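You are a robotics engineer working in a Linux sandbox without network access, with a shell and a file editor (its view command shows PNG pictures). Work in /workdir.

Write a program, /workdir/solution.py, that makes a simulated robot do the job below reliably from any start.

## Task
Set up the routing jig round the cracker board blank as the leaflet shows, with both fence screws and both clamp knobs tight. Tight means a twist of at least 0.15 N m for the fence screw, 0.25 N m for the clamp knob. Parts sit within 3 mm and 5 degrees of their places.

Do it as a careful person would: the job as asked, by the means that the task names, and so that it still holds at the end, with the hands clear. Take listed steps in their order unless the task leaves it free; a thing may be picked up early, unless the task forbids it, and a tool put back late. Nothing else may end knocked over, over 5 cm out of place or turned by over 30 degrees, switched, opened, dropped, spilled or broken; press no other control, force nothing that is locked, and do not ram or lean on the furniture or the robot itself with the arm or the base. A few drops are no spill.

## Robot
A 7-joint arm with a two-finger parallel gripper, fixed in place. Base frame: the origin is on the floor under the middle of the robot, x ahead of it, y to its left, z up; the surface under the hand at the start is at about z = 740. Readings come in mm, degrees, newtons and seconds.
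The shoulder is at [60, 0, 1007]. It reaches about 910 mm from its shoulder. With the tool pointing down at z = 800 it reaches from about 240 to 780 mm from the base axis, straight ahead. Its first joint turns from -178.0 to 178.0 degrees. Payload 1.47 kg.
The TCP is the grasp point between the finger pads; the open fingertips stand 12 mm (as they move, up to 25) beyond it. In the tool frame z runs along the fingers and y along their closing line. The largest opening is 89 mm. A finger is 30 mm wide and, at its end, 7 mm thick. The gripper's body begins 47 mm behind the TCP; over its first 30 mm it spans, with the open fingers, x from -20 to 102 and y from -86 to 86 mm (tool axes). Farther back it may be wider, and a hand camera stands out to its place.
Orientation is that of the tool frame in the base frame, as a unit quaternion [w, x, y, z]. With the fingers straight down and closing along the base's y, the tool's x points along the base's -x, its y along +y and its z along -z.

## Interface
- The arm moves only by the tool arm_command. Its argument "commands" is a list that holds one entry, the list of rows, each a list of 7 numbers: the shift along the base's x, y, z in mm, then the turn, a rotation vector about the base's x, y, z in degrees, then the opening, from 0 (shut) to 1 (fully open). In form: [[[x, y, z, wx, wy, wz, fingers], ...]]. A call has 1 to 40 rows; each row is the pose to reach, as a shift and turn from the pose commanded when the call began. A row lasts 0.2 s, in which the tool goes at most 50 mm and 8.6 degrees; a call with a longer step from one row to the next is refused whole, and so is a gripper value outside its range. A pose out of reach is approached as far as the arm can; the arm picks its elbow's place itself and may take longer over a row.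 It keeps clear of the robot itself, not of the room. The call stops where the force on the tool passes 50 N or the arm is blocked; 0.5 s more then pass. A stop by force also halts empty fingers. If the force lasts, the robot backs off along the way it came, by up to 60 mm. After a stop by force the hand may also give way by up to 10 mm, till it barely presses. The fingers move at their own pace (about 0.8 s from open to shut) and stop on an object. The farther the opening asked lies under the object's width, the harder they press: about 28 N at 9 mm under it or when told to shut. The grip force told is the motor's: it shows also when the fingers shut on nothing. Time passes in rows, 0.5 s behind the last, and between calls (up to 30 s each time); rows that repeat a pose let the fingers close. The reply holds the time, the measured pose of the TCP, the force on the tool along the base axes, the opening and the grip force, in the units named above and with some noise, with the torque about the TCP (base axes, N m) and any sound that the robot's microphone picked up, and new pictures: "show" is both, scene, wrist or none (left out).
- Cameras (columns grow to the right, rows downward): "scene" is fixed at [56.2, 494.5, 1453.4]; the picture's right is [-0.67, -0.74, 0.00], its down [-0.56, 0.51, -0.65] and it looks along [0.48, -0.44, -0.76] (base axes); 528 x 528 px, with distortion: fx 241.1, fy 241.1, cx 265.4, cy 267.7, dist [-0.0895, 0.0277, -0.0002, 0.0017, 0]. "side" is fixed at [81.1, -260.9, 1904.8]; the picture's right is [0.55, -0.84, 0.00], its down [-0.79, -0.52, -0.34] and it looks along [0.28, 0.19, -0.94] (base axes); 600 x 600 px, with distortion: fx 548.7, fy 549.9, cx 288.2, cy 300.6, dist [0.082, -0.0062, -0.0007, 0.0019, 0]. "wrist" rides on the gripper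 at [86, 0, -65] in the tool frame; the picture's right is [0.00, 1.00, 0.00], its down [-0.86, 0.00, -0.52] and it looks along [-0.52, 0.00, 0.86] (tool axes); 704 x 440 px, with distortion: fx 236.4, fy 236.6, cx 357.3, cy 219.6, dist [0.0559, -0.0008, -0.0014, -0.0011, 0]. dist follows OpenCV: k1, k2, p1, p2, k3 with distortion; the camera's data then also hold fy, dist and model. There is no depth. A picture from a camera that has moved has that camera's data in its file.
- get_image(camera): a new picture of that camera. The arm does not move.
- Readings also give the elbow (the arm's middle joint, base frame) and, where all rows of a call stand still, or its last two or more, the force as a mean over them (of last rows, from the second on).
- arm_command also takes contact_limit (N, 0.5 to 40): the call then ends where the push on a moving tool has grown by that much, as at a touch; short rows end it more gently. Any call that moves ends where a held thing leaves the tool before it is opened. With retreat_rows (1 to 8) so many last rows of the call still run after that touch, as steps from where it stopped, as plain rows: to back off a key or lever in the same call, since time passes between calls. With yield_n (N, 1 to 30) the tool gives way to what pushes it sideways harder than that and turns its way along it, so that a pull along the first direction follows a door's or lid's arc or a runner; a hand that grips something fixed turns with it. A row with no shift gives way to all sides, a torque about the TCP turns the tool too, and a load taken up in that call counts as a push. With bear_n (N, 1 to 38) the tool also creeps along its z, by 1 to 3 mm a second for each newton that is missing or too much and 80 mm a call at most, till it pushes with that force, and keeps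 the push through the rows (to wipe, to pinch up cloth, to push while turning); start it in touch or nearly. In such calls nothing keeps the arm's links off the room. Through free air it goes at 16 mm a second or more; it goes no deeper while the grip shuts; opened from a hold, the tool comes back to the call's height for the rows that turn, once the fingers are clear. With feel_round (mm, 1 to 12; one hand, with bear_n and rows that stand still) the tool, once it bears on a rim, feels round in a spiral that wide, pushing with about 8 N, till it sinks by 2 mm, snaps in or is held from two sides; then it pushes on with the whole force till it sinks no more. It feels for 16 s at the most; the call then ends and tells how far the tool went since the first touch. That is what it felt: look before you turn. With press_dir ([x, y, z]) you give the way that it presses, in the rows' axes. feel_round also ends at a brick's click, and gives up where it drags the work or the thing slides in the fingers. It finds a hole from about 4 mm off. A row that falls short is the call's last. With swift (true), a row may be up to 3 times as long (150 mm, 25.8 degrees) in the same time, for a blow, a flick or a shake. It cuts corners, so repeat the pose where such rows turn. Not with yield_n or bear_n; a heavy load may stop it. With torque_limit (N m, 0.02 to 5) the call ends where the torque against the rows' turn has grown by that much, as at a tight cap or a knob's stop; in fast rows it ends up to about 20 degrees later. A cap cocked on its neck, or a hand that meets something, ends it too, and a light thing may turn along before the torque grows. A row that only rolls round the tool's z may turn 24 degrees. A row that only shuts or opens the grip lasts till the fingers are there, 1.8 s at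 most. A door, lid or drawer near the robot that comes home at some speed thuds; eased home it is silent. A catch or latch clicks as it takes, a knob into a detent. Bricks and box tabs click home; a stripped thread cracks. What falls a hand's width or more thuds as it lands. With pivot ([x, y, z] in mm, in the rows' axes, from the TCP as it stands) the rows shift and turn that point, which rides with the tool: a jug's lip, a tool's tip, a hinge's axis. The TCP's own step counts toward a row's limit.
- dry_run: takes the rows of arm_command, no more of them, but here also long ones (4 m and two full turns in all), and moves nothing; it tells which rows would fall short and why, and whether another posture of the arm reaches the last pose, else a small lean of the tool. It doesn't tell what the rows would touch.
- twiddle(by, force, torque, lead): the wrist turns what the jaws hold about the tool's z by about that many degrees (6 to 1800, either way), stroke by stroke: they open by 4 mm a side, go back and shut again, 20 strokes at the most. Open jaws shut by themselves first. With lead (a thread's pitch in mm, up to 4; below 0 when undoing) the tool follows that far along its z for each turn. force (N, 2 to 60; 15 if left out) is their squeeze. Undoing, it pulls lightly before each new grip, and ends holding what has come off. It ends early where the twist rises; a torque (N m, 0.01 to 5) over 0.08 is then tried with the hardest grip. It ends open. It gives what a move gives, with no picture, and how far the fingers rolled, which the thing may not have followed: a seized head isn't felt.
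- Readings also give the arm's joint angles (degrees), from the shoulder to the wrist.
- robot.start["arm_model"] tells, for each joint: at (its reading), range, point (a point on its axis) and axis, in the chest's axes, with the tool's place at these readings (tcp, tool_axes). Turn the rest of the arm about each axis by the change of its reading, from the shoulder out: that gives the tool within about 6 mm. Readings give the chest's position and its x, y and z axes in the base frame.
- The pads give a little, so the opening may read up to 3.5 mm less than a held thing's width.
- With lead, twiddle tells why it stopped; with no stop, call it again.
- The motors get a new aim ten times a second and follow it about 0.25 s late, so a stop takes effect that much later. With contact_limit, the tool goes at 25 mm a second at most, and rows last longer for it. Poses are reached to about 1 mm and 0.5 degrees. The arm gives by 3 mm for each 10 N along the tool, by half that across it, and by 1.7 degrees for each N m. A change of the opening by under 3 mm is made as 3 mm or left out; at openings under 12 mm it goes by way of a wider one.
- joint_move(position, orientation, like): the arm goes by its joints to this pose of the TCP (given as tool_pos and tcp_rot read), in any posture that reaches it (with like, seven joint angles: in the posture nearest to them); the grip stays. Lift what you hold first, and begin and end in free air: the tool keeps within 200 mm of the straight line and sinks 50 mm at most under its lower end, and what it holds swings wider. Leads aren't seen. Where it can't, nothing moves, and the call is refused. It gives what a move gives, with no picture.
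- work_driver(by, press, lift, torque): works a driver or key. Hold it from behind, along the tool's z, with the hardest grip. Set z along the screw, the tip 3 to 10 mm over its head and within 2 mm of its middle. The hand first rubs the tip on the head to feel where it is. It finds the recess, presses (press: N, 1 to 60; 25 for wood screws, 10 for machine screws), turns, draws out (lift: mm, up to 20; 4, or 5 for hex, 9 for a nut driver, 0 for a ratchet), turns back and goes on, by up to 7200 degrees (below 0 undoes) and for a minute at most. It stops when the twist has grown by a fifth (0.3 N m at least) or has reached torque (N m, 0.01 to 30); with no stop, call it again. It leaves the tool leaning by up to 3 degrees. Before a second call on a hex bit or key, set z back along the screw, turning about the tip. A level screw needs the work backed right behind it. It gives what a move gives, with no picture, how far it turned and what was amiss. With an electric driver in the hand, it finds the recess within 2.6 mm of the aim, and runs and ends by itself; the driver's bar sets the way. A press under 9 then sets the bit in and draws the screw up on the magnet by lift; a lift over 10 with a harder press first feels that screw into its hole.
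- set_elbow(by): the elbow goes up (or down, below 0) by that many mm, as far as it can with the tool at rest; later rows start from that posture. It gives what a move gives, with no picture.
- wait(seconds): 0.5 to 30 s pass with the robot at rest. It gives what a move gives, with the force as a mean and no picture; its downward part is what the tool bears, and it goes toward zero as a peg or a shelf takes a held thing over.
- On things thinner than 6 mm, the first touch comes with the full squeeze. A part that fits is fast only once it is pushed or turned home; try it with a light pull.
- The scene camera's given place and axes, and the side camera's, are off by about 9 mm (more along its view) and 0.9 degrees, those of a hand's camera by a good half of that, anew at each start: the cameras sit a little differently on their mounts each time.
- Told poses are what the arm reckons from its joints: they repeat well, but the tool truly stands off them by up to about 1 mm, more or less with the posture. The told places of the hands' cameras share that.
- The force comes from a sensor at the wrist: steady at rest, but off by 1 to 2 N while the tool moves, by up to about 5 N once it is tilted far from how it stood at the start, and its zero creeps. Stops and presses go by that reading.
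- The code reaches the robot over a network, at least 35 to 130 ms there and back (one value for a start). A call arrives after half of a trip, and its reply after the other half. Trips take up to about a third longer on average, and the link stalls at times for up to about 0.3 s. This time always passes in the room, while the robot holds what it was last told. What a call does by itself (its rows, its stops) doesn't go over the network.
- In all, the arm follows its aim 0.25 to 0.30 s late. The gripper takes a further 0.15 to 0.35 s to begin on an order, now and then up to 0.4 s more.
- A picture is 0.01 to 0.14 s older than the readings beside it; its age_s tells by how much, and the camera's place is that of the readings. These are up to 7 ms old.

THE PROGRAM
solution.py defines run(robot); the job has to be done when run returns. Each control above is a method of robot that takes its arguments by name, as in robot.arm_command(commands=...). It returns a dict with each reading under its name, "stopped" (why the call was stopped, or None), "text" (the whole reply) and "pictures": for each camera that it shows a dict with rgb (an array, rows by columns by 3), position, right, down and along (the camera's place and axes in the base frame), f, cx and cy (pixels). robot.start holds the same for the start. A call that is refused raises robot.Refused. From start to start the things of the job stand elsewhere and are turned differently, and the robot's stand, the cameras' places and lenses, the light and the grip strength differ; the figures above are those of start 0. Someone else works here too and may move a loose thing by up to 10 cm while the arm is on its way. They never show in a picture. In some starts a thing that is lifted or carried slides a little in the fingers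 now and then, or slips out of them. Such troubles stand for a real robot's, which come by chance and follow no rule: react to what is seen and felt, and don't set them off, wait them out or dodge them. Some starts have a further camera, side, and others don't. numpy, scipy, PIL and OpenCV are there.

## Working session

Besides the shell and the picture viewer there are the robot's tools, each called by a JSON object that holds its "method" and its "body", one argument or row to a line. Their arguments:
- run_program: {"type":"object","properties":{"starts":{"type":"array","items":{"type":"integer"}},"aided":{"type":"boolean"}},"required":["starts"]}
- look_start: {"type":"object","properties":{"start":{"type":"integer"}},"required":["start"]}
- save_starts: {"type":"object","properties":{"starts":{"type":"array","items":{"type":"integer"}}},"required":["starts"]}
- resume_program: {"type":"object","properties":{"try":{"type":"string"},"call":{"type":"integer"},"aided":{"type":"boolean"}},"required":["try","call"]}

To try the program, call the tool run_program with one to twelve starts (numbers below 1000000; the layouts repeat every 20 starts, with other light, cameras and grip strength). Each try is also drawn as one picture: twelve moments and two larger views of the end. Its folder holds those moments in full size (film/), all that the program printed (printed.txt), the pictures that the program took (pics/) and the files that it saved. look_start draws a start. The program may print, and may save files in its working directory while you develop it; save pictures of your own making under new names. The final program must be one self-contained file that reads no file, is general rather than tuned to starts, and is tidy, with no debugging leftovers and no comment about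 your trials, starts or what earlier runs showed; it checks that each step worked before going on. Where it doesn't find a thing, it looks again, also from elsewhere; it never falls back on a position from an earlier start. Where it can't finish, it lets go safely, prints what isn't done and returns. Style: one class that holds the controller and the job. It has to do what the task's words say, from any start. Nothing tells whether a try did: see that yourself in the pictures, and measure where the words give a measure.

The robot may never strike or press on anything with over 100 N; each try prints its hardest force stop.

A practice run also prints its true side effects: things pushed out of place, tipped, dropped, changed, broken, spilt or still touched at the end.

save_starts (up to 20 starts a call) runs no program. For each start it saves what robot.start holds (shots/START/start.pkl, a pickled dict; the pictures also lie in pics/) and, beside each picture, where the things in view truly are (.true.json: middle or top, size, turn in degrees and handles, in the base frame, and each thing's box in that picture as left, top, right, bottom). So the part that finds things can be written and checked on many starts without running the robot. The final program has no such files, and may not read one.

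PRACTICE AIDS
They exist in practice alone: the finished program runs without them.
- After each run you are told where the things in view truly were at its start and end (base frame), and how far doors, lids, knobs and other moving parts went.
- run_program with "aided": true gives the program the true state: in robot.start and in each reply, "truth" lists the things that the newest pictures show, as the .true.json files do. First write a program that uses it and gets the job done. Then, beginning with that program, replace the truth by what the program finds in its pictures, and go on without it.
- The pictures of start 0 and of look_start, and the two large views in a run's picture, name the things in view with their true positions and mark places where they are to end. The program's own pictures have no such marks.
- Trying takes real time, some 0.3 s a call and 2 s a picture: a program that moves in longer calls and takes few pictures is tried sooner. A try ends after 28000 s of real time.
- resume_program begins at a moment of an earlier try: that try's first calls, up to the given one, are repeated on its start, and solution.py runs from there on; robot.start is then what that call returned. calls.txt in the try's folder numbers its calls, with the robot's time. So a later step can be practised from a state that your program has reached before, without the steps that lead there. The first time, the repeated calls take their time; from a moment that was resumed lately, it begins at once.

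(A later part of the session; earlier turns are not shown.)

```bash
cd /workdir; sed -n 880,1240p dev/jig.py
```

```text
                continue
            old = [thing for thing in self.loose(kind) if (abs((thing.p - middle) @ self.jig.R)[:2] <= span).all()]
            self.forget(*old)
            fits = [self.measure(guess, views) for guess in old + self.propose(kind, views, middle, span, levels)]
            for thing in old:
                thing.score, thing.fresh = min(0.85 * thing.score, SURE), False
            for fit in sorted(fits + old, key=lambda fit: -fit.score):
                rivals = [thing for thing in self.things + self.floors if self.overlaps(fit, thing)]
                if fit.score >= DOUBTFUL and all(rival.kind in LOOKS and not rival.seated
                                                 and self.merit(rival) < self.merit(fit) for rival in rivals):
                    self.forget(*rivals)
                    self.things.append(fit)
            self.forget(*self.loose(kind)[count:])
        board = self.jig.p[2] + LEVELS[1]
        for key in self.loose("key"):
            if slope(key.R[:, 2]) < 15 and abs(key.p[2] - KEY_LENGTH - board) < 8:
                self.forget(*self.loose("key holder"))
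                self.things.append(self.thing("key holder", np.r_[key.p[:2], board], self.at_rest(key)))

    def loose(self, kind):
        """The things of a kind that are not in their seats, the surest first."""
        return sorted((thing for thing in self.things if thing.kind == kind and not thing.seated),
                      key=lambda thing: -thing.score)

    def forget(self, *gone):
        self.things = [thing for thing in self.things if not any(thing is other for other in gone)]

    def table_views(self, places, distances):
        views = []
        for x, y in places:
            target = self.on_jig(x, y, -10)
            out = bearing(target - self.shoulder)
            for distance, tilt, yaw in itertools.product(distances, (-20, -35, -50, 0), (0, 60, -60)):
                pose = self.view_pose(target, out + yaw, tilt, distance)
                if self.room(pose.p, pose.R, 0, self.things) > 14 and self.fly(pose.p, pose.R):
                    views.append(self.snap())
                    break
        return views

    def survey(self, views):
        """Finds the leaflet, the parts boards and all that lies on the table."""
        feet = self.propose("leaflet foot", views, self.on_jig(0, 215), (150, 100), [-20])
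        feet = [foot for foot in feet if abs(wrap(bearing(foot.R[:, 0]) - bearing(self.jig.R[:, 0]), 180)) < 25]
        foot = feet[0] if feet else self.thing("leaflet foot", self.on_jig(0, 145, -20), self.jig.R)
        facing = foot.R * np.sign(foot.R[:, 1] @ self.jig.R[:, 1]) ** np.array([1, 1, 0])
        self.things.append(self.thing("leaflet", foot.p - 12 * facing[:, 1], facing @ turn("x", -27)))
        places = [(230, -150), (460, -130), (460, 30), (280, 30), (-250, -130), (-470, -100), (-420, 70)]
        views = views + self.table_views(places, (335,))
        for side in (-1, 1):
            grid = self.plane(self.on_jig(side * 410, 20, -11), self.jig.R, 190, 260, 2)
            green = cv2.morphologyEx(np.uint8(self.tint_map(views, "green", grid) > 0.6), cv2.MORPH_OPEN, np.ones((4, 4)))
            if green.sum() > 500:
                middle, size, yaw = cv2.minAreaRect(grid[green > 0][:, :2].astype(np.float32))
                self.floors.append(self.thing("board", (*middle, self.jig.p[2]), turn("z", yaw),
                                              [(-20, -11, slab(size[0] + 4, size[1] + 4))]))
        self.scan(views, self.on_jig(0, 10), (600, 250), SCANNED)

    def search_table(self, kind, closely):
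        """Looks the whole table over again for a part that is missing."""
        self.grip(0)
        rows = ((-170, -40, 110), (-480, -320, -160, 0, 160, 320, 480)) if closely else ((-130, 60), (-440, -150, 150, 440))
        places = [(x, y) for i, x in enumerate(rows[1]) for y in rows[0][::1 - 2 * (i % 2)]]
        views = self.table_views(places, (260, 330) if closely else (330, 380))
        self.scan(views, self.on_jig(0, 30), (600, 270), SCANNED if not closely else [kind])

    def inspect(self, part):
        """Measures a part closely where it is thought to be; None if it is not seen there."""
        small = not is_long(part.kind)
        views = self.look_at(part.p, 3, not small, part)
        if len(views) < 2:
            return None
        beside_jig = self.distance(self.jig, part.p * (1, 1, 0) + self.jig.p * UP) > 5
        self.scan(views, part.p, (70, 70), SCANNED if small and beside_jig else [part.kind])
        found = [thing for thing in self.loose(part.kind)
                 if thing.fresh and thing.score >= SURE and np.linalg.norm(thing.p - part.p) < 30]
        if found:
            return min(found, key=lambda thing: np.linalg.norm(thing.p - part.p))
        self.forget(part)
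        self.scan(views, part.p, (160, 160), [part.kind])
        return None

    def find(self, kind, near=None, avoid=()):
        """A loose part of a kind, measured closely; the one nearest to a place if that is given."""
        searches = 0
        for _ in range(14):
            def tried(thing):
                return sum(np.linalg.norm(thing.p - p) < 12 for other, p in self.dead_ends if other == kind)

            def rank(thing):
                return (any(np.linalg.norm(thing.p - p) < 12 for p in avoid), tried(thing), thing.score < SURE,
                        np.linalg.norm(thing.p - (self.jig.p if near is None else near)))

            sighting = min((thing for thing in self.loose(kind) if tried(thing) < 2), key=rank, default=None)
            if sighting is not None:
                part = self.inspect(sighting)
                if part is not None:
                    return part
                self.dead_ends.append((kind, sighting.p))
            elif searches < 3:
                self.forget(*self.loose(kind))
                self.search_table(kind, closely=searches > 0)
                self.dead_ends = [entry for entry in self.dead_ends if entry[0] != kind]
                searches += 1
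            else:
                break
        raise Stuck(f"no loose {kind} was found")

    # ------------------------------------------------------------------ planning a move

    def grips(self, part, to_seat):
        """Where the fingers can close on a part: their line, the width, the points met, the cost."""
        how, layers = HANDLING[part.kind], SHAPES[part.kind]
        period, R = LOOKS[part.kind].period, part.R
        lying = period == 0 and abs(R[2, 2]) < 0.98
        if lying:
            R = R @ turn("z", bearing(R[2]))
        for spin in range(0, 360, {0: 15, 60: 30}.get(period, 180)):
            frame = R @ turn("z", spin)
            if abs(frame[2, 1]) > 0.2:
                continue
            on_lobes = period == 60 and spin % 60 == 0
            columns = (0,) if period == 0 or on_lobes else (-11, 0, 11)
            for index, (bottom, top, outline, *_) in enumerate(layers[:1 + (lying and not to_seat)]):
                points = np.array([[(x, 0, z) for z in np.arange(bottom + 0.5, top)] for x in columns])
                yield (frame[:, 1], 2 * outline[2] if index else how.width + 6 * on_lobes,
                       part.p + how.middle * R[:, 1] + points @ frame.T, 5 * (on_lobes or index))
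        if part.kind == "key" and abs(R[2, 2]) < 0.5 and abs(R[2, 0]) < 0.2:
            points = np.array([[(0, y, z) for z in np.arange(-8.5, 9)] for y in (-6, 0, 6)])
            for side in (1, -1):
                yield side * R[:, 0], 2 * layers[0][2][2], part.p + points @ R.T, 0
        if lying and not to_seat and abs(R[2, 2]) < 0.4:
            for side in (1, -1):
                across = side * R[:, 2] * (1, 1, 0) / np.linalg.norm(R[:2, 2])
                yield across, 2 * layers[0][1] + 1, part.p + np.arange(-3.5, 4)[None, :, None] * UP, 8

    def hold_at(self, part, R, width, points, to_seat):
        """The best place for the tool, turned to R, to grip these points of a part; or None."""
        how, tip, middle = HANDLING[part.kind], self.tip(width), points.mean((0, 1))
        x, z = np.meshgrid(np.arange(-14, 15, 2.0), tip - np.arange(-3, 22, 0.75))
        offsets = np.c_[x.ravel(), 0 * x.ravel(), z.ravel()]
        inside = (points - middle) @ R + offsets[:, None, None]
        depth = np.minimum(15 - abs(inside[..., 0]), tip - inside[..., 2])
        hold = (ramp(depth, 0, 4) * (inside[..., 2] > tip - 26)).sum(2).mean(1)
        rim = [(x, tip) for x in (-15, -7.5, 0, 7.5, 15)] + [(x, tip - back) for x in (-15, 15) for back in (7, 14)]
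        shut, wide = ((middle - offsets @ R.T)[:, None]
                      + np.array([(x, side * y, z) for x, z in rim for side in (1, -1)]) @ R.T
                      for y in (width / 2, width / 2 + 11))
        drop = np.maximum(how.ledge + 1.2 - ((shut - part.p) @ part.R[:, 2]).min(1), 0) * to_seat
        good = (hold > 3.2) & (drop <= how.fall)
        if not good.any():
            return None
        offsets, hold, drop, tips = offsets[good], hold[good], drop[good], np.hstack([shut[good], wide[good]])

        def clearance(things):
            near = [thing for thing in things if self.distance(thing, middle) < width / 2 + 45]
            return np.min([np.full(len(tips), 20.0)] + [self.distance(thing, tips).min(1) for thing in near], 0)

        gap, room = clearance(self.floors), clearance(self.things)
        costs = 1.5 * np.maximum(min(0.85 * points.shape[1], 17 if to_seat else 9) - hold, 0) + 0.4 * drop
        costs += 0.12 * abs(offsets[:, 0]) + 0.3 * np.maximum(3 - gap, 0)
        costs += 0.02 * abs(tip - offsets[:, 2] - (14 if part.kind == "key" else -3))
        costs[(gap < 0.8) | (room < 0.8) | (clearance([part]) < -1.3)] = np.inf
        best = (costs + 0.8 * np.maximum(7 - room, 0)).argmin()
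        if np.isinf(costs[best]):
            return None
        p = middle - R @ offsets[best]
        return Record(p=p, R=R, width=width, load=self.thing(part.kind, (part.p - p) @ R, R.T @ part.R),
                      drop=drop[best], gap=gap[best], spare=np.clip(hold[best] - 4, 1.2, 3.5), cost=costs[best])

    def holds(self, part, to_seat):
        """Poses of the tool that grip a part well, each as deep as is useful; the best first."""
        options = []
        for across, width, points, cost in self.grips(part, to_seat):
            ahead = np.cross(across, UP) / np.linalg.norm(across[:2])
            level = np.column_stack([ahead, across, np.cross(ahead, across)])
            for tilt in (0, -10, 10, -20, 20, -30, 30, -38, -45, -50, -55, -59, -63):
                R = level @ turn("y", tilt) @ DOWNWARD
                seated = part.R.T @ R
                if to_seat and (slope(-seated[:, 2]) > 64 or seated[2, 0] < -0.6):
                    continue
                hold = self.inverse(part.p - 20 * R[:, 2], R) is not None and self.hold_at(part, R, width, points, to_seat)
                if hold:
                    hold.cost += cost + abs(tilt) / 12 + abs(self.wrist_turn(hold.p, R)) / 120
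                    hold.cost += sum(4 for bad in self.bad_holds
                                     if np.linalg.norm(bad.p - hold.p) < 15 and angle_between(bad.R, R) < 20)
                    options.append(hold)
        return sorted(options, key=lambda option: option.cost)

    def crowding(self, p, R, widths, rise, part=None):
        """The cost of the room round a pose and above it; infinite if the hand cannot go there."""
        if self.room(p, R, widths[0], self.floors) < 0.2 or any(self.inverse(p + lift * UP, R) is None for lift in (0, rise)):
            return np.inf
        room = self.room(p, R, widths[0], self.things)
        for lift in np.linspace(0, rise, 4):
            if room > 0.5:
                room = min(room, self.room(p + lift * UP, R, widths[1], self.things + [part] * (part is not None)))
        return 0.8 * max(7 - room, 0) if room > 0.5 else np.inf

    def setting(self, hold, poses, rise):
        """The cheapest way to bring a held part into one of the poses: cost, place and turn."""
        options = []
        for p, R in poses:
            axes = R @ hold.load.R.T
            if abs(axes[2, 1]) < 0.25:
                wrist = self.wrist_turn(p, axes)
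                options.append(((abs(wrist - self.wrist_turn(hold.p, hold.R)) + abs(wrist)) / 120, p, R, axes))
        best = np.inf, None, None
        for cost, p, R, axes in sorted(options, key=lambda option: option[0]):
            if cost < best[0]:
                at = p + hold.drop * UP - axes @ hold.load.p
                cost += self.crowding(at, axes, (hold.width, hold.width + 8), rise)
                best = min(best, (cost, p, R), key=lambda option: option[0])
        return best

    def plan(self, part, poses, to_seat):
        """The cheapest way to take a part and bring it into one of the poses, or None."""
        known, best = self.things, None
        self.forget(part)
        for hold in self.holds(part, to_seat):
            if best is not None and hold.cost > best.cost - 1.5:
                break
            hold.rise = max(self.rise_over(part, hold.p, hold.R, hold.width), 55 * (part.kind == "key"))
            cost, hold.opening = min(
                (self.crowding(hold.p, hold.R, (hold.width, opening), hold.rise, part), opening)
                for opening in hold.width + np.array([16, 11, 7]))
            hold.cost += cost
            if hold.cost < (best.cost if best else np.inf):
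                cost, *hold.goal = self.setting(hold, poses, HANDLING[part.kind].travel + 20)
                hold.cost += cost
                if hold.cost < (best.cost if best else np.inf):
                    best = hold
        self.things = known
        return best

    def seat_poses(self, kind, seat):
        """The poses in which a part rests in its seat, before any thread is turned."""
        p = self.on_jig(*seat) + (THREADS[kind].sink if kind in THREADS else 0) * UP
        step = LOOKS[kind].period if LOOKS[kind].period >= 180 else 15
        return [(p, self.jig.R @ turn("z", spin)) for spin in range(0, 360, step)]

    def clearings(self, kind, R):
        """Sets of poses for a part, tilted like R, on free level ground; first near the jig's middle."""
        halves = SHAPES[kind][0][2][2:4] if is_long(kind) else (25, 25)
        patch = self.plane(np.zeros(3), self.jig.R, halves[0] + 10, halves[1] + 10, 10).reshape(-1, 3)
        square = turn("z", bearing(self.jig.R[:, 0]) - bearing(R[:, 0])) @ R
        turns = [turn("z", yaw) @ square for yaw in range(0, 360, 180 if is_long(kind) else 30)]
        places = sorted(itertools.product(range(-480, 481, 40), range(-135, 106, 40)), key=lambda xy: np.hypot(*xy))
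        used = []

        def gaps(things, points):
            return np.min([self.distance(thing, points) for thing in things], 0)

        for (x, y), level in itertools.product(places, LEVELS[:3]):
            ground = self.on_jig(x, y, level + 1) + patch
            if (all(np.hypot(x - a, y - b) > 75 for a, b in used)
                    and (abs(gaps(self.floors, ground) - 1) < 0.5).mean() > 0.97
                    and gaps(self.things, ground + 5 * UP).min() > 12):
                used.append((x, y))
                p = self.on_jig(x, y, level + self.underside(kind, R))
                bodies = [p + self.solid(kind)[::11] @ axes.T for axes in turns]
                yield [(p, axes) for axes, body in zip(turns, bodies)
                       if gaps(self.things, body).min() > 10 and gaps(self.floors, body).min() > -1]

    def plan_relay(self, part, seats):
        """A way to lay a part down where, and so that, it can then be taken to its seat."""
        overturned = part.R[2, 2] < -0.7
        R = self.at_rest(part) @ turn("y", 90 * overturned)
        spins = range(0, 360, LOOKS[part.kind].period or 15) if overturned else (0,)
        known, good, places = self.things, [], 0
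        self.forget(part)
        for poses in itertools.islice(self.clearings(part.kind, R), 20):
            ways = [self.plan(self.thing(part.kind, *pose), seats, True) for pose in poses]
            least = min((way.cost for way in ways if way), default=None)
            good += [pose for way, pose in zip(ways, poses) if way and way.cost < least + 4]
            places += least is not None
            if places == 2 + 2 * overturned:
                break
        self.things = known
        for fall in (0, 4, 9) if good else ():
            poses = [(p + fall * UP, axes @ turn("z", spin)) for p, axes in good for spin in spins]
            hold = self.plan(part, poses, False)
            if hold:
                return hold
        return None

    # ------------------------------------------------------------------ handling

    def has_moved(self, part):
        """Whether a last look from above the grip fails to show the part where it was measured."""
        view, known = self.snap(), self.things
        self.forget(part)
        again = self.refine(part, [view], (3, 2, 1.5, 1.2), (4, 4, 0.3, 1, 1, 3))
        self.things = known
        return again.score < DOUBTFUL or np.linalg.norm(again.p - part.p) > (8 if is_long(part.kind) else 3)

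    def lower_onto(self, hold):
        """Lowers the open fingers round a part, just clear of the ground; tells whether they got there."""
        self.feel(hold.p + 5 * UP, hold.R, 4, 4)
        if self.p[2] > hold.p[2] + 7:
            return False
        self.settle(hold.p + 4 * UP, hold.R)
        for force in (3, 5):
            self.feel(hold.p - (hold.gap + 1.5 if hold.gap < 2.2 else 0) * UP, hold.R, force, 0.7)
            if self.p[2] < hold.p[2] + 1.2:
                if self.reply["stopped"]:
                    self.settle(np.r_[hold.p[:2], self.p[2] + min(hold.gap, 1.5)], hold.R)
                return True
        return self.p[2] < hold.p[2] + hold.spare

    def take(self, part, hold, check):
        """Grips a part and lifts it; tells whether it is in the hand."""
        above = hold.p + hold.rise * UP
        if not self.fly(above, hold.R):
            return False
        self.grip(hold.opening)
        self.settle(above, hold.R)
        if check and self.has_moved(part):
            return False
        if self.lower_onto(hold):
            astray = ((hold.p - self.p) * (1, 1, 0)) @ hold.R * (1, 0, 1)
            self.grip(0)
            if -4.5 < self.width - hold.width < 3 or abs(self.width - HANDLING[part.kind].width + 1.5) < 3:
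                self.forget(part)
                self.held, self.gripped = self.thing(part.kind, hold.load.p + astray, hold.load.R), self.width
                if part.kind == "template" and not self.loose("spacers"):
                    self.things.append(self.thing("spacers", part.p, part.R))
            else:
                self.grip(hold.opening)
        self.feel(self.p + hold.rise * UP, hold.R, 25, 5)
        return self.held is not None

    def load_pose(self):
        return self.thing(self.held.kind, self.p + self.R @ self.held.p, self.R @ self.held.R)

    def tool_for(self, p, R):
        """The pose of the tool that puts the held part at a pose."""
        axes = R @ self.held.R.T
        return p - axes @ self.held.p, axes

    def push(self, rest, depth=0.0):
        """The force on the tool, less that at rest, when it is told to stand deeper by so much."""
        self.follow([(self.p - depth * UP, self.R)] * 3)
        return self.force - rest

    def rings(self, *sizes):
        """Level offsets to try: for each radius and count a ring of them, visited criss-cross."""
        offsets = []
        for radius, count in sizes:
            shares = np.argsort(np.argsort(np.arange(count) * 0.382 % 1)) / count + self.dice.random()
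            offsets += [turn("z", 360 * share) @ (radius, 0, 0) for share in shares]
        return offsets

    def insert(self, goal, drop):
        """Feels the held part into its seat, down to where it is let go; tells whether it went in."""
        how = HANDLING[self.held.kind]
        ring = self.rings((1.2, 6), (2.3, 10), (3.5, 14))
        aim, guided = np.zeros(3), 0
        for probe in range(len(ring)):
            if probe % 6 == 0:
                self.settle(*self.tool_for(goal[0] + (how.travel + 14) * UP, goal[1]))
                rest = self.push(0)
```

```bash
cd /workdir; sed -n 1240,1570p dev/jig.py
```

```text
                rest = self.push(0)
                p, R = self.tool_for(*goal)
                self.settle(p + aim + (how.travel + 14) * UP, R)
                self.feel(p + aim + (how.travel + 4) * UP, R, 3, 2)
            if not self.holding():
                return False
            self.settle(np.r_[(p + aim)[:2], self.p[2] + 3 * bool(self.reply["stopped"] or probe % 6)], R)
            self.feel(p + aim + (how.travel - 4.5) * UP, R, 3.5, 0.7)
            push = self.push(rest, 1.2 * bool(self.reply["stopped"]))
            if self.p[2] < p[2] + how.travel - 3.3:
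                return self.sink(p + drop * UP, R, rest)
            side = np.linalg.norm(push[:2])
            guided = guided + 1 if side > max(0.35 * push[2], 1.0) and guided < 2 else 0
            aim = aim + 0.8 * push * (1, 1, 0) / side if guided else ring.pop(0)
            self.follow([(self.p + 3 * UP, R)])
        return False

    def sink(self, p, R, rest):
        """Lowers a part that has entered its seat, giving way sideways where it binds."""
        for force in (6, 9, 14, 18):
            self.follow([(self.p + 0.2 * self.push(rest, 1.2 * (force > 6)) * (1, 1, 0), self.R)])
            self.feel(np.r_[self.p[:2], p[2] - 0.6], self.R, force, 1.5)
            if self.p[2] < p[2] + (1.5 if force < 9 else 6):
                break
        self.follow([(self.p + self.push(rest) * (0.15, 0.15, 0.2), self.R)])
        return self.holding() and self.p[2] < p[2] + 8

    def let_go(self, drop=0.0):
        """Opens the hand and lifts it clear; the part is then expected under where it was held."""
        part = self.load_pose()
        self.held = None
        self.grip(self.width + 11)
        self.feel(self.p + self.rise_over(part, self.p, self.R, self.width) * UP, self.R, 12, 5)
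        part.p, part.score = part.p - drop * UP, SURE
        self.things.append(part)
        return part

    def put_down(self, goal):
        """Lays the held part on level ground; tells whether it came that far."""
        p, R = self.tool_for(*goal)
        if not (self.carry(p + 25 * UP, R) and self.holding()):
            return False
        self.feel(p + 6 * UP, R, 3, 3)
        if not self.reply["stopped"]:
            self.feel(p - 12 * UP, R, 3, 0.7)
        self.follow([(self.p + 1.2 * UP, self.R)])
        return True

    def put_aside(self):
        """Frees the hand of a part that did not go in."""
        self.feel(self.p + (HANDLING[self.held.kind].travel + 10) * UP, self.R, 25, 5)
        hold = Record(p=self.p, R=self.R, width=self.width + 2, load=self.held, drop=6)
        for poses in itertools.islice(self.clearings(self.held.kind, self.load_pose().R), 12):
            cost, *goal = self.setting(hold, poses, 30)
            if not self.holding() or (np.isfinite(cost) and self.put_down(goal)):
                return
        self.feel(self.p - 150 * UP, self.R, 3, 3)

    def recover(self, kind):
        """Looks round under the hand for a part that has left it."""
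        lost = self.load_pose()
        self.held = None
        below = np.r_[lost.p[:2], self.jig.p[2]]
        self.feel(self.p + 40 * UP, self.R, 12, 5)
        self.things.append(self.thing("lost part", below, lost.R, [(-20, 55, SHAPES[kind][0][2])]))
        views = self.look_at(below, 3, True)
        self.forget(*self.loose("lost part"))
        self.scan(views, below, (200, 200), [kind])
        return below

    def deliver(self, hold, to_seat):
        """Brings the held part to the goal of a plan; tells whether it got there, and where to look for it."""
        kind = self.held.kind
        if to_seat:
            above = self.tool_for(hold.goal[0] + (HANDLING[kind].travel + 14) * UP, hold.goal[1])
            done = self.holding() and self.carry(*above) and any(
                self.holding() and self.insert(hold.goal, hold.drop) for _ in range(3 if kind == "key" else 1))
        else:
            done = self.holding() and self.put_down(hold.goal)
        if not done and self.holding():
            self.put_aside()
        if not self.holding():
            return False, self.recover(kind)
        return done, self.let_go(hold.drop * done).p

    # ------------------------------------------------------------------ threads

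    def roll(self, angle, step, lead=0.0, **options):
        """Turns the tool about the vertical, clockwise below 0, and follows a thread's lead."""
        count = int(abs(angle) / step) + 1
        rows = [[0, 0, float(lead * part / 360), 0, 0, float(part), self.opening]
                for part in angle * np.arange(1, count + 1) / count]
        self.note(self.robot.arm_command(commands=[rows], **options))

    def twist(self):
        """The torque about the vertical on the tool as it stands."""
        self.follow([(self.p, self.R)] * 2)
        return self.reply["torque"][2]

    def wind(self, torque, rest, step, **options):
        """Turns on in small steps till the twist has twice been read; tells whether it has."""
        reached = 0
        for _ in range(30):
            twist = self.twist() - rest
            reached += twist >= torque
            if reached == 2 or self.wrist_turn(self.p, self.R) < -165:
                break
            if twist < torque:
                self.roll(-step if twist < 0.4 * torque else -step / 2, step, **options)
        return reached == 2

    def spin(self, part, seat):
        """Turns a screw down, or a knob tight, with the fingers; tells whether that went as it should."""
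        thread, how, knob = THREADS[part.kind], HANDLING[part.kind], part.kind == "knob"
        home, opening = self.on_jig(*seat), how.width + (18 if knob else 11)
        p = home + (thread.tips + self.tip(how.width)) * UP
        out = bearing(home - self.shoulder)
        R = self.attitude(out + 120 + wrap(bearing(part.R[:, 0]) + 30 - out, 60), 0)
        if not self.fly(p + 40 * UP, R):
            return False
        self.grip(opening)
        self.settle(p + 28 * UP, R)
        done = False
        for stroke in range((12 if knob else 6) if self.feel(p, R, 4, 2) < 2.5 else 0):
            if stroke:
                self.grip(opening)
                self.roll((155 - self.wrist_turn(self.p, self.R)) // 60 * 60, 23)
            self.settle(p, self.attitude(bearing(self.R[:, 1]) + 90, 0))
            rest = self.twist()
            self.grip(0)
            if not -4 < self.width - how.width < 7:
                break
            angle = -150 - self.wrist_turn(self.p, self.R)
            if knob:
                self.roll(angle, 10, THREAD_PITCH, torque_limit=0.2)
                done = bool(self.reply["stopped"]) and self.wind(thread.torque, rest, 4)
            else:
                self.roll(angle, 20)
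                done = stroke == 5
            if done:
                break
        self.grip(opening)
        self.feel(self.p + 40 * UP, self.R, 12, 5)
        return done

    def key_arc(self, middle):
        """Turns of the held key, clockwise by tens, through which the hand can swing it at a place."""
        straight = turn("z", -self.wrist_turn(*self.tool_for(middle, np.eye(3))))
        arcs = [[]]
        for angle in range(100, -141, -10):
            R = turn("z", angle) @ straight
            if self.crowding(*self.tool_for(middle, R), (self.width, self.width), 25) == 0:
                arcs[-1].append(R)
            else:
                arcs.append([])
        return max(arcs, key=len)

    def drive(self, seat):
        """Feels the held hex key into a screw and turns it tight; tells whether it is tight."""
        middle = self.on_jig(*seat) + (SHAPES["screw"][0][1] + KEY_LENGTH) * UP
        arc = self.key_arc(middle)
        if len(arc) < 11 or not (self.holding() and self.carry(*self.tool_for(middle + 20 * UP, arc[0]))):
            return False
        ring = [np.zeros(3)] + self.rings((1.6, 6), (3.0, 10), (1.0, 4), (2.3, 8), (4.2, 14))
        centre, height, tight = self.key_aim, middle[2] + 15, False
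        for _ in range(len(ring) + 10):
            if tight or not (ring and self.holding()):
                break
            p, R = self.tool_for(np.r_[(middle + centre + ring[0])[:2], height], arc[0])
            self.settle(p, R)
            rest = self.twist()
            self.feel(p - (height - middle[2] + 14) * UP, R, 2.5, 0.8)
            touch, key = self.p[2], self.load_pose()
            about_tip = {"pivot": (key.p - KEY_LENGTH * key.R[:, 2] - self.p).tolist()}
            pressing = {"bear_n": 4.5, "press_dir": [0, 0, -1], **about_tip}
            self.roll(-72, 4, torque_limit=0.14, **pressing)
            sunk = self.p[2] < touch - 2.6
            if sunk and not self.reply["stopped"] and len(arc) > 13:
                self.roll(-10 * (len(arc) - 13), 4, torque_limit=0.14, **pressing)
            if self.reply["stopped"]:
                self.follow([(self.p, self.R)] * 7, bear_n=6, press_dir=[0, 0, -1])
                tight = self.wind(THREADS["screw"].torque, rest, 2, **about_tip)
                self.roll(3, 3, **about_tip)
            self.key_aim = centre + (ring[0] if sunk else ring.pop(0))
            self.feel(self.p + 9 * UP, self.R, 18, 2.5)
            height = self.load_pose().p[2]
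        self.feel(self.p + 12 * UP, self.R, 18, 4)
        return tight

    # ------------------------------------------------------------------ the job

    def in_seat(self, part, pose):
        period, miss = LOOKS[part.kind].period, part.p - pose[0]
        slack = 3 if part.kind == "key" else 1
        sink = THREADS[part.kind].sink if part.kind in THREADS else 0
        askew = max(abs(wrap(bearing(part.R[:, 0]) - bearing(pose[1][:, 0]), period)),
                    abs(slope(part.R[:, 0]) - 90)) if period >= 180 else 0
        tilt = min(slope(part.R[:, 2]), slope(-part.R[:, 2]) if period == 180 else 180)
        return (np.linalg.norm(miss[:2]) < 2.7 * slack and -3.5 * slack - sink < miss[2] < 3.5 * slack
                and askew < 4 * slack and tilt < (4 if is_long(part.kind) else 15))

    def seen_at(self, kind, pose):
        """The part of a kind as a close look shows it about a pose, however poorly."""
        old = [thing for thing in self.loose(kind) if np.linalg.norm(thing.p - pose[0]) < 15]
        views = self.look_at(pose[0], 2, is_long(kind), old[0] if old else None)
        known = self.things
        self.forget(*old)
        fits = [self.refine(self.thing(kind, pose[0] + rise * UP, pose[1]), views, (3, 2, 1.5, 1.2), (3, 3, 5, 4, 4, 8))
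                for rise in (0, 4, -4)]
        self.things = known
        return max(fits, key=lambda fit: fit.score)

    def accept(self, part, pose):
        """Books a part as seated at a pose; a round one keeps the turn in which it was seen."""
        self.forget(*(thing for thing in self.loose(part.kind) if np.linalg.norm(thing.p - part.p) < 15))
        R = pose[1] if LOOKS[part.kind].period >= 180 else turn("z", bearing(part.R[:, 0]))
        part = self.thing(part.kind, pose[0], R)
        part.seated = True
        self.things.append(part)
        return part

    def make_room(self, part):
        """Lays aside the nearest small part, which may be what keeps the fingers from this one."""
        others = [thing for kind in ("peg", "post", "bar", "knob") for thing in self.loose(kind)
                  if thing is not part and self.distance(thing, part.p) < 70]
        other = others and self.inspect(min(others, key=lambda thing: self.distance(thing, part.p)))
        hold = other and self.plan_relay(other, self.seat_poses(other.kind, dict(STEPS)[other.kind][-1]))
        if hold and self.take(other, hold, False):
            self.deliver(hold, False)

    def fit(self, kind, poses):
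        """Puts a part into its seat, in one of the poses, and sees it there."""
        near, avoid, last = None, [], None
        for _ in range(12):
            part = self.find(kind, near, avoid)
            if self.in_seat(part, poses[0]):
                return self.accept(part, poses[0])
            hold = self.plan(part, poses, True)
            to_seat = hold is not None
            hold = hold or self.plan_relay(part, poses)
            if hold is None:
                if any(np.linalg.norm(part.p - p) < 12 for p in avoid):
                    self.make_room(part)
                avoid.append(part.p)
                continue
            unmoved = last is not None and np.linalg.norm(part.p - last) < 3
            last = part.p
            done, near = self.deliver(hold, to_seat) if self.take(part, hold, not unmoved) else (False, part.p)
            if not done:
                self.bad_holds.append(hold)
            elif to_seat:
                part = self.seen_at(kind, hold.goal)
                if part.score > 0.33 and self.in_seat(part, hold.goal):
                    return self.accept(part, hold.goal)
        raise Stuck(f"the {kind} did not go into its place")

    def fasten(self, kind, seat):
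        """Fits a threaded part, turns it home and sees that it has gone all the way down."""
        poses, home = self.seat_poses(kind, seat), self.on_jig(*seat)
        part = self.fit(kind, poses)
        for _ in range(3):
            done = self.spin(part, seat)
            part.seated = False
            seen = self.seen_at(kind, (home, part.R))
            if seen.score < DOUBTFUL:
                part = self.fit(kind, poses)
            elif done and abs(seen.p[2] - home[2]) < 3:
                self.accept(seen, (home, seen.R))
                return
            else:
                part = self.accept(seen, poses[0])
        raise Stuck(f"the {kind} could not be turned home")

    def tighten(self, seats):
        """Tightens the screws in these seats with the hex key, and sees it back in its holder."""
        for attempt in range(8):
            key = self.find("key")
            if not self.loose("key holder"):
                raise Stuck("the hex key's holder was not found")
            holder = self.loose("key holder")[0]
            homes = [(holder.p + KEY_LENGTH * UP, turn("z", spin) @ holder.R) for spin in (0, 180)]
            if not self.in_seat(key, homes[0]):
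                key = self.fit("key", homes)
                key.seated, key.score = False, SURE
            elif not seats:
                return
            else:
                key.p, key.R = homes[0]
                hold = self.plan(key, homes[:1], True)
                if hold and self.take(key, hold, attempt < 2):
                    self.key_aim = np.zeros(3)
                    seats = [seat for seat in seats if not self.drive(seat)]
                    self.deliver(hold, True)
                if hold:
                    self.bad_holds.append(hold)
        raise Stuck("the screws could not be tightened with the hex key")

    def park(self):
        """Empties the hand and takes it clear of the jig."""
        if self.holding():
            self.put_aside()
            self.let_go()
        if self.jig is not None and not self.fly(*self.overhead()):
            self.feel(self.p + 100 * UP, self.R, 8, 5)

    def do_step(self, kind, seats):
        for seat in seats:
            if kind in THREADS:
                self.fasten(kind, seat)
            else:
                self.fit(kind, self.seat_poses(kind, seat))
        if kind == "screw":
            self.tighten(seats)

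    def work(self):
        done = 0
        try:
            self.find_base()
            self.survey(self.calibrate())
            for kind, seats in STEPS:
                self.do_step(kind, seats)
                done += 1
        except (Stuck, self.robot.Refused) as trouble:
            print(f"Stopped: {trouble}. Not done: {', '.join(kind for kind, _ in STEPS[done:])}.")
        else:
            print("The jig is set up, with both screws and both knobs tight.")
        self.park()


def run(robot):
    JigSetter(robot).work()
```

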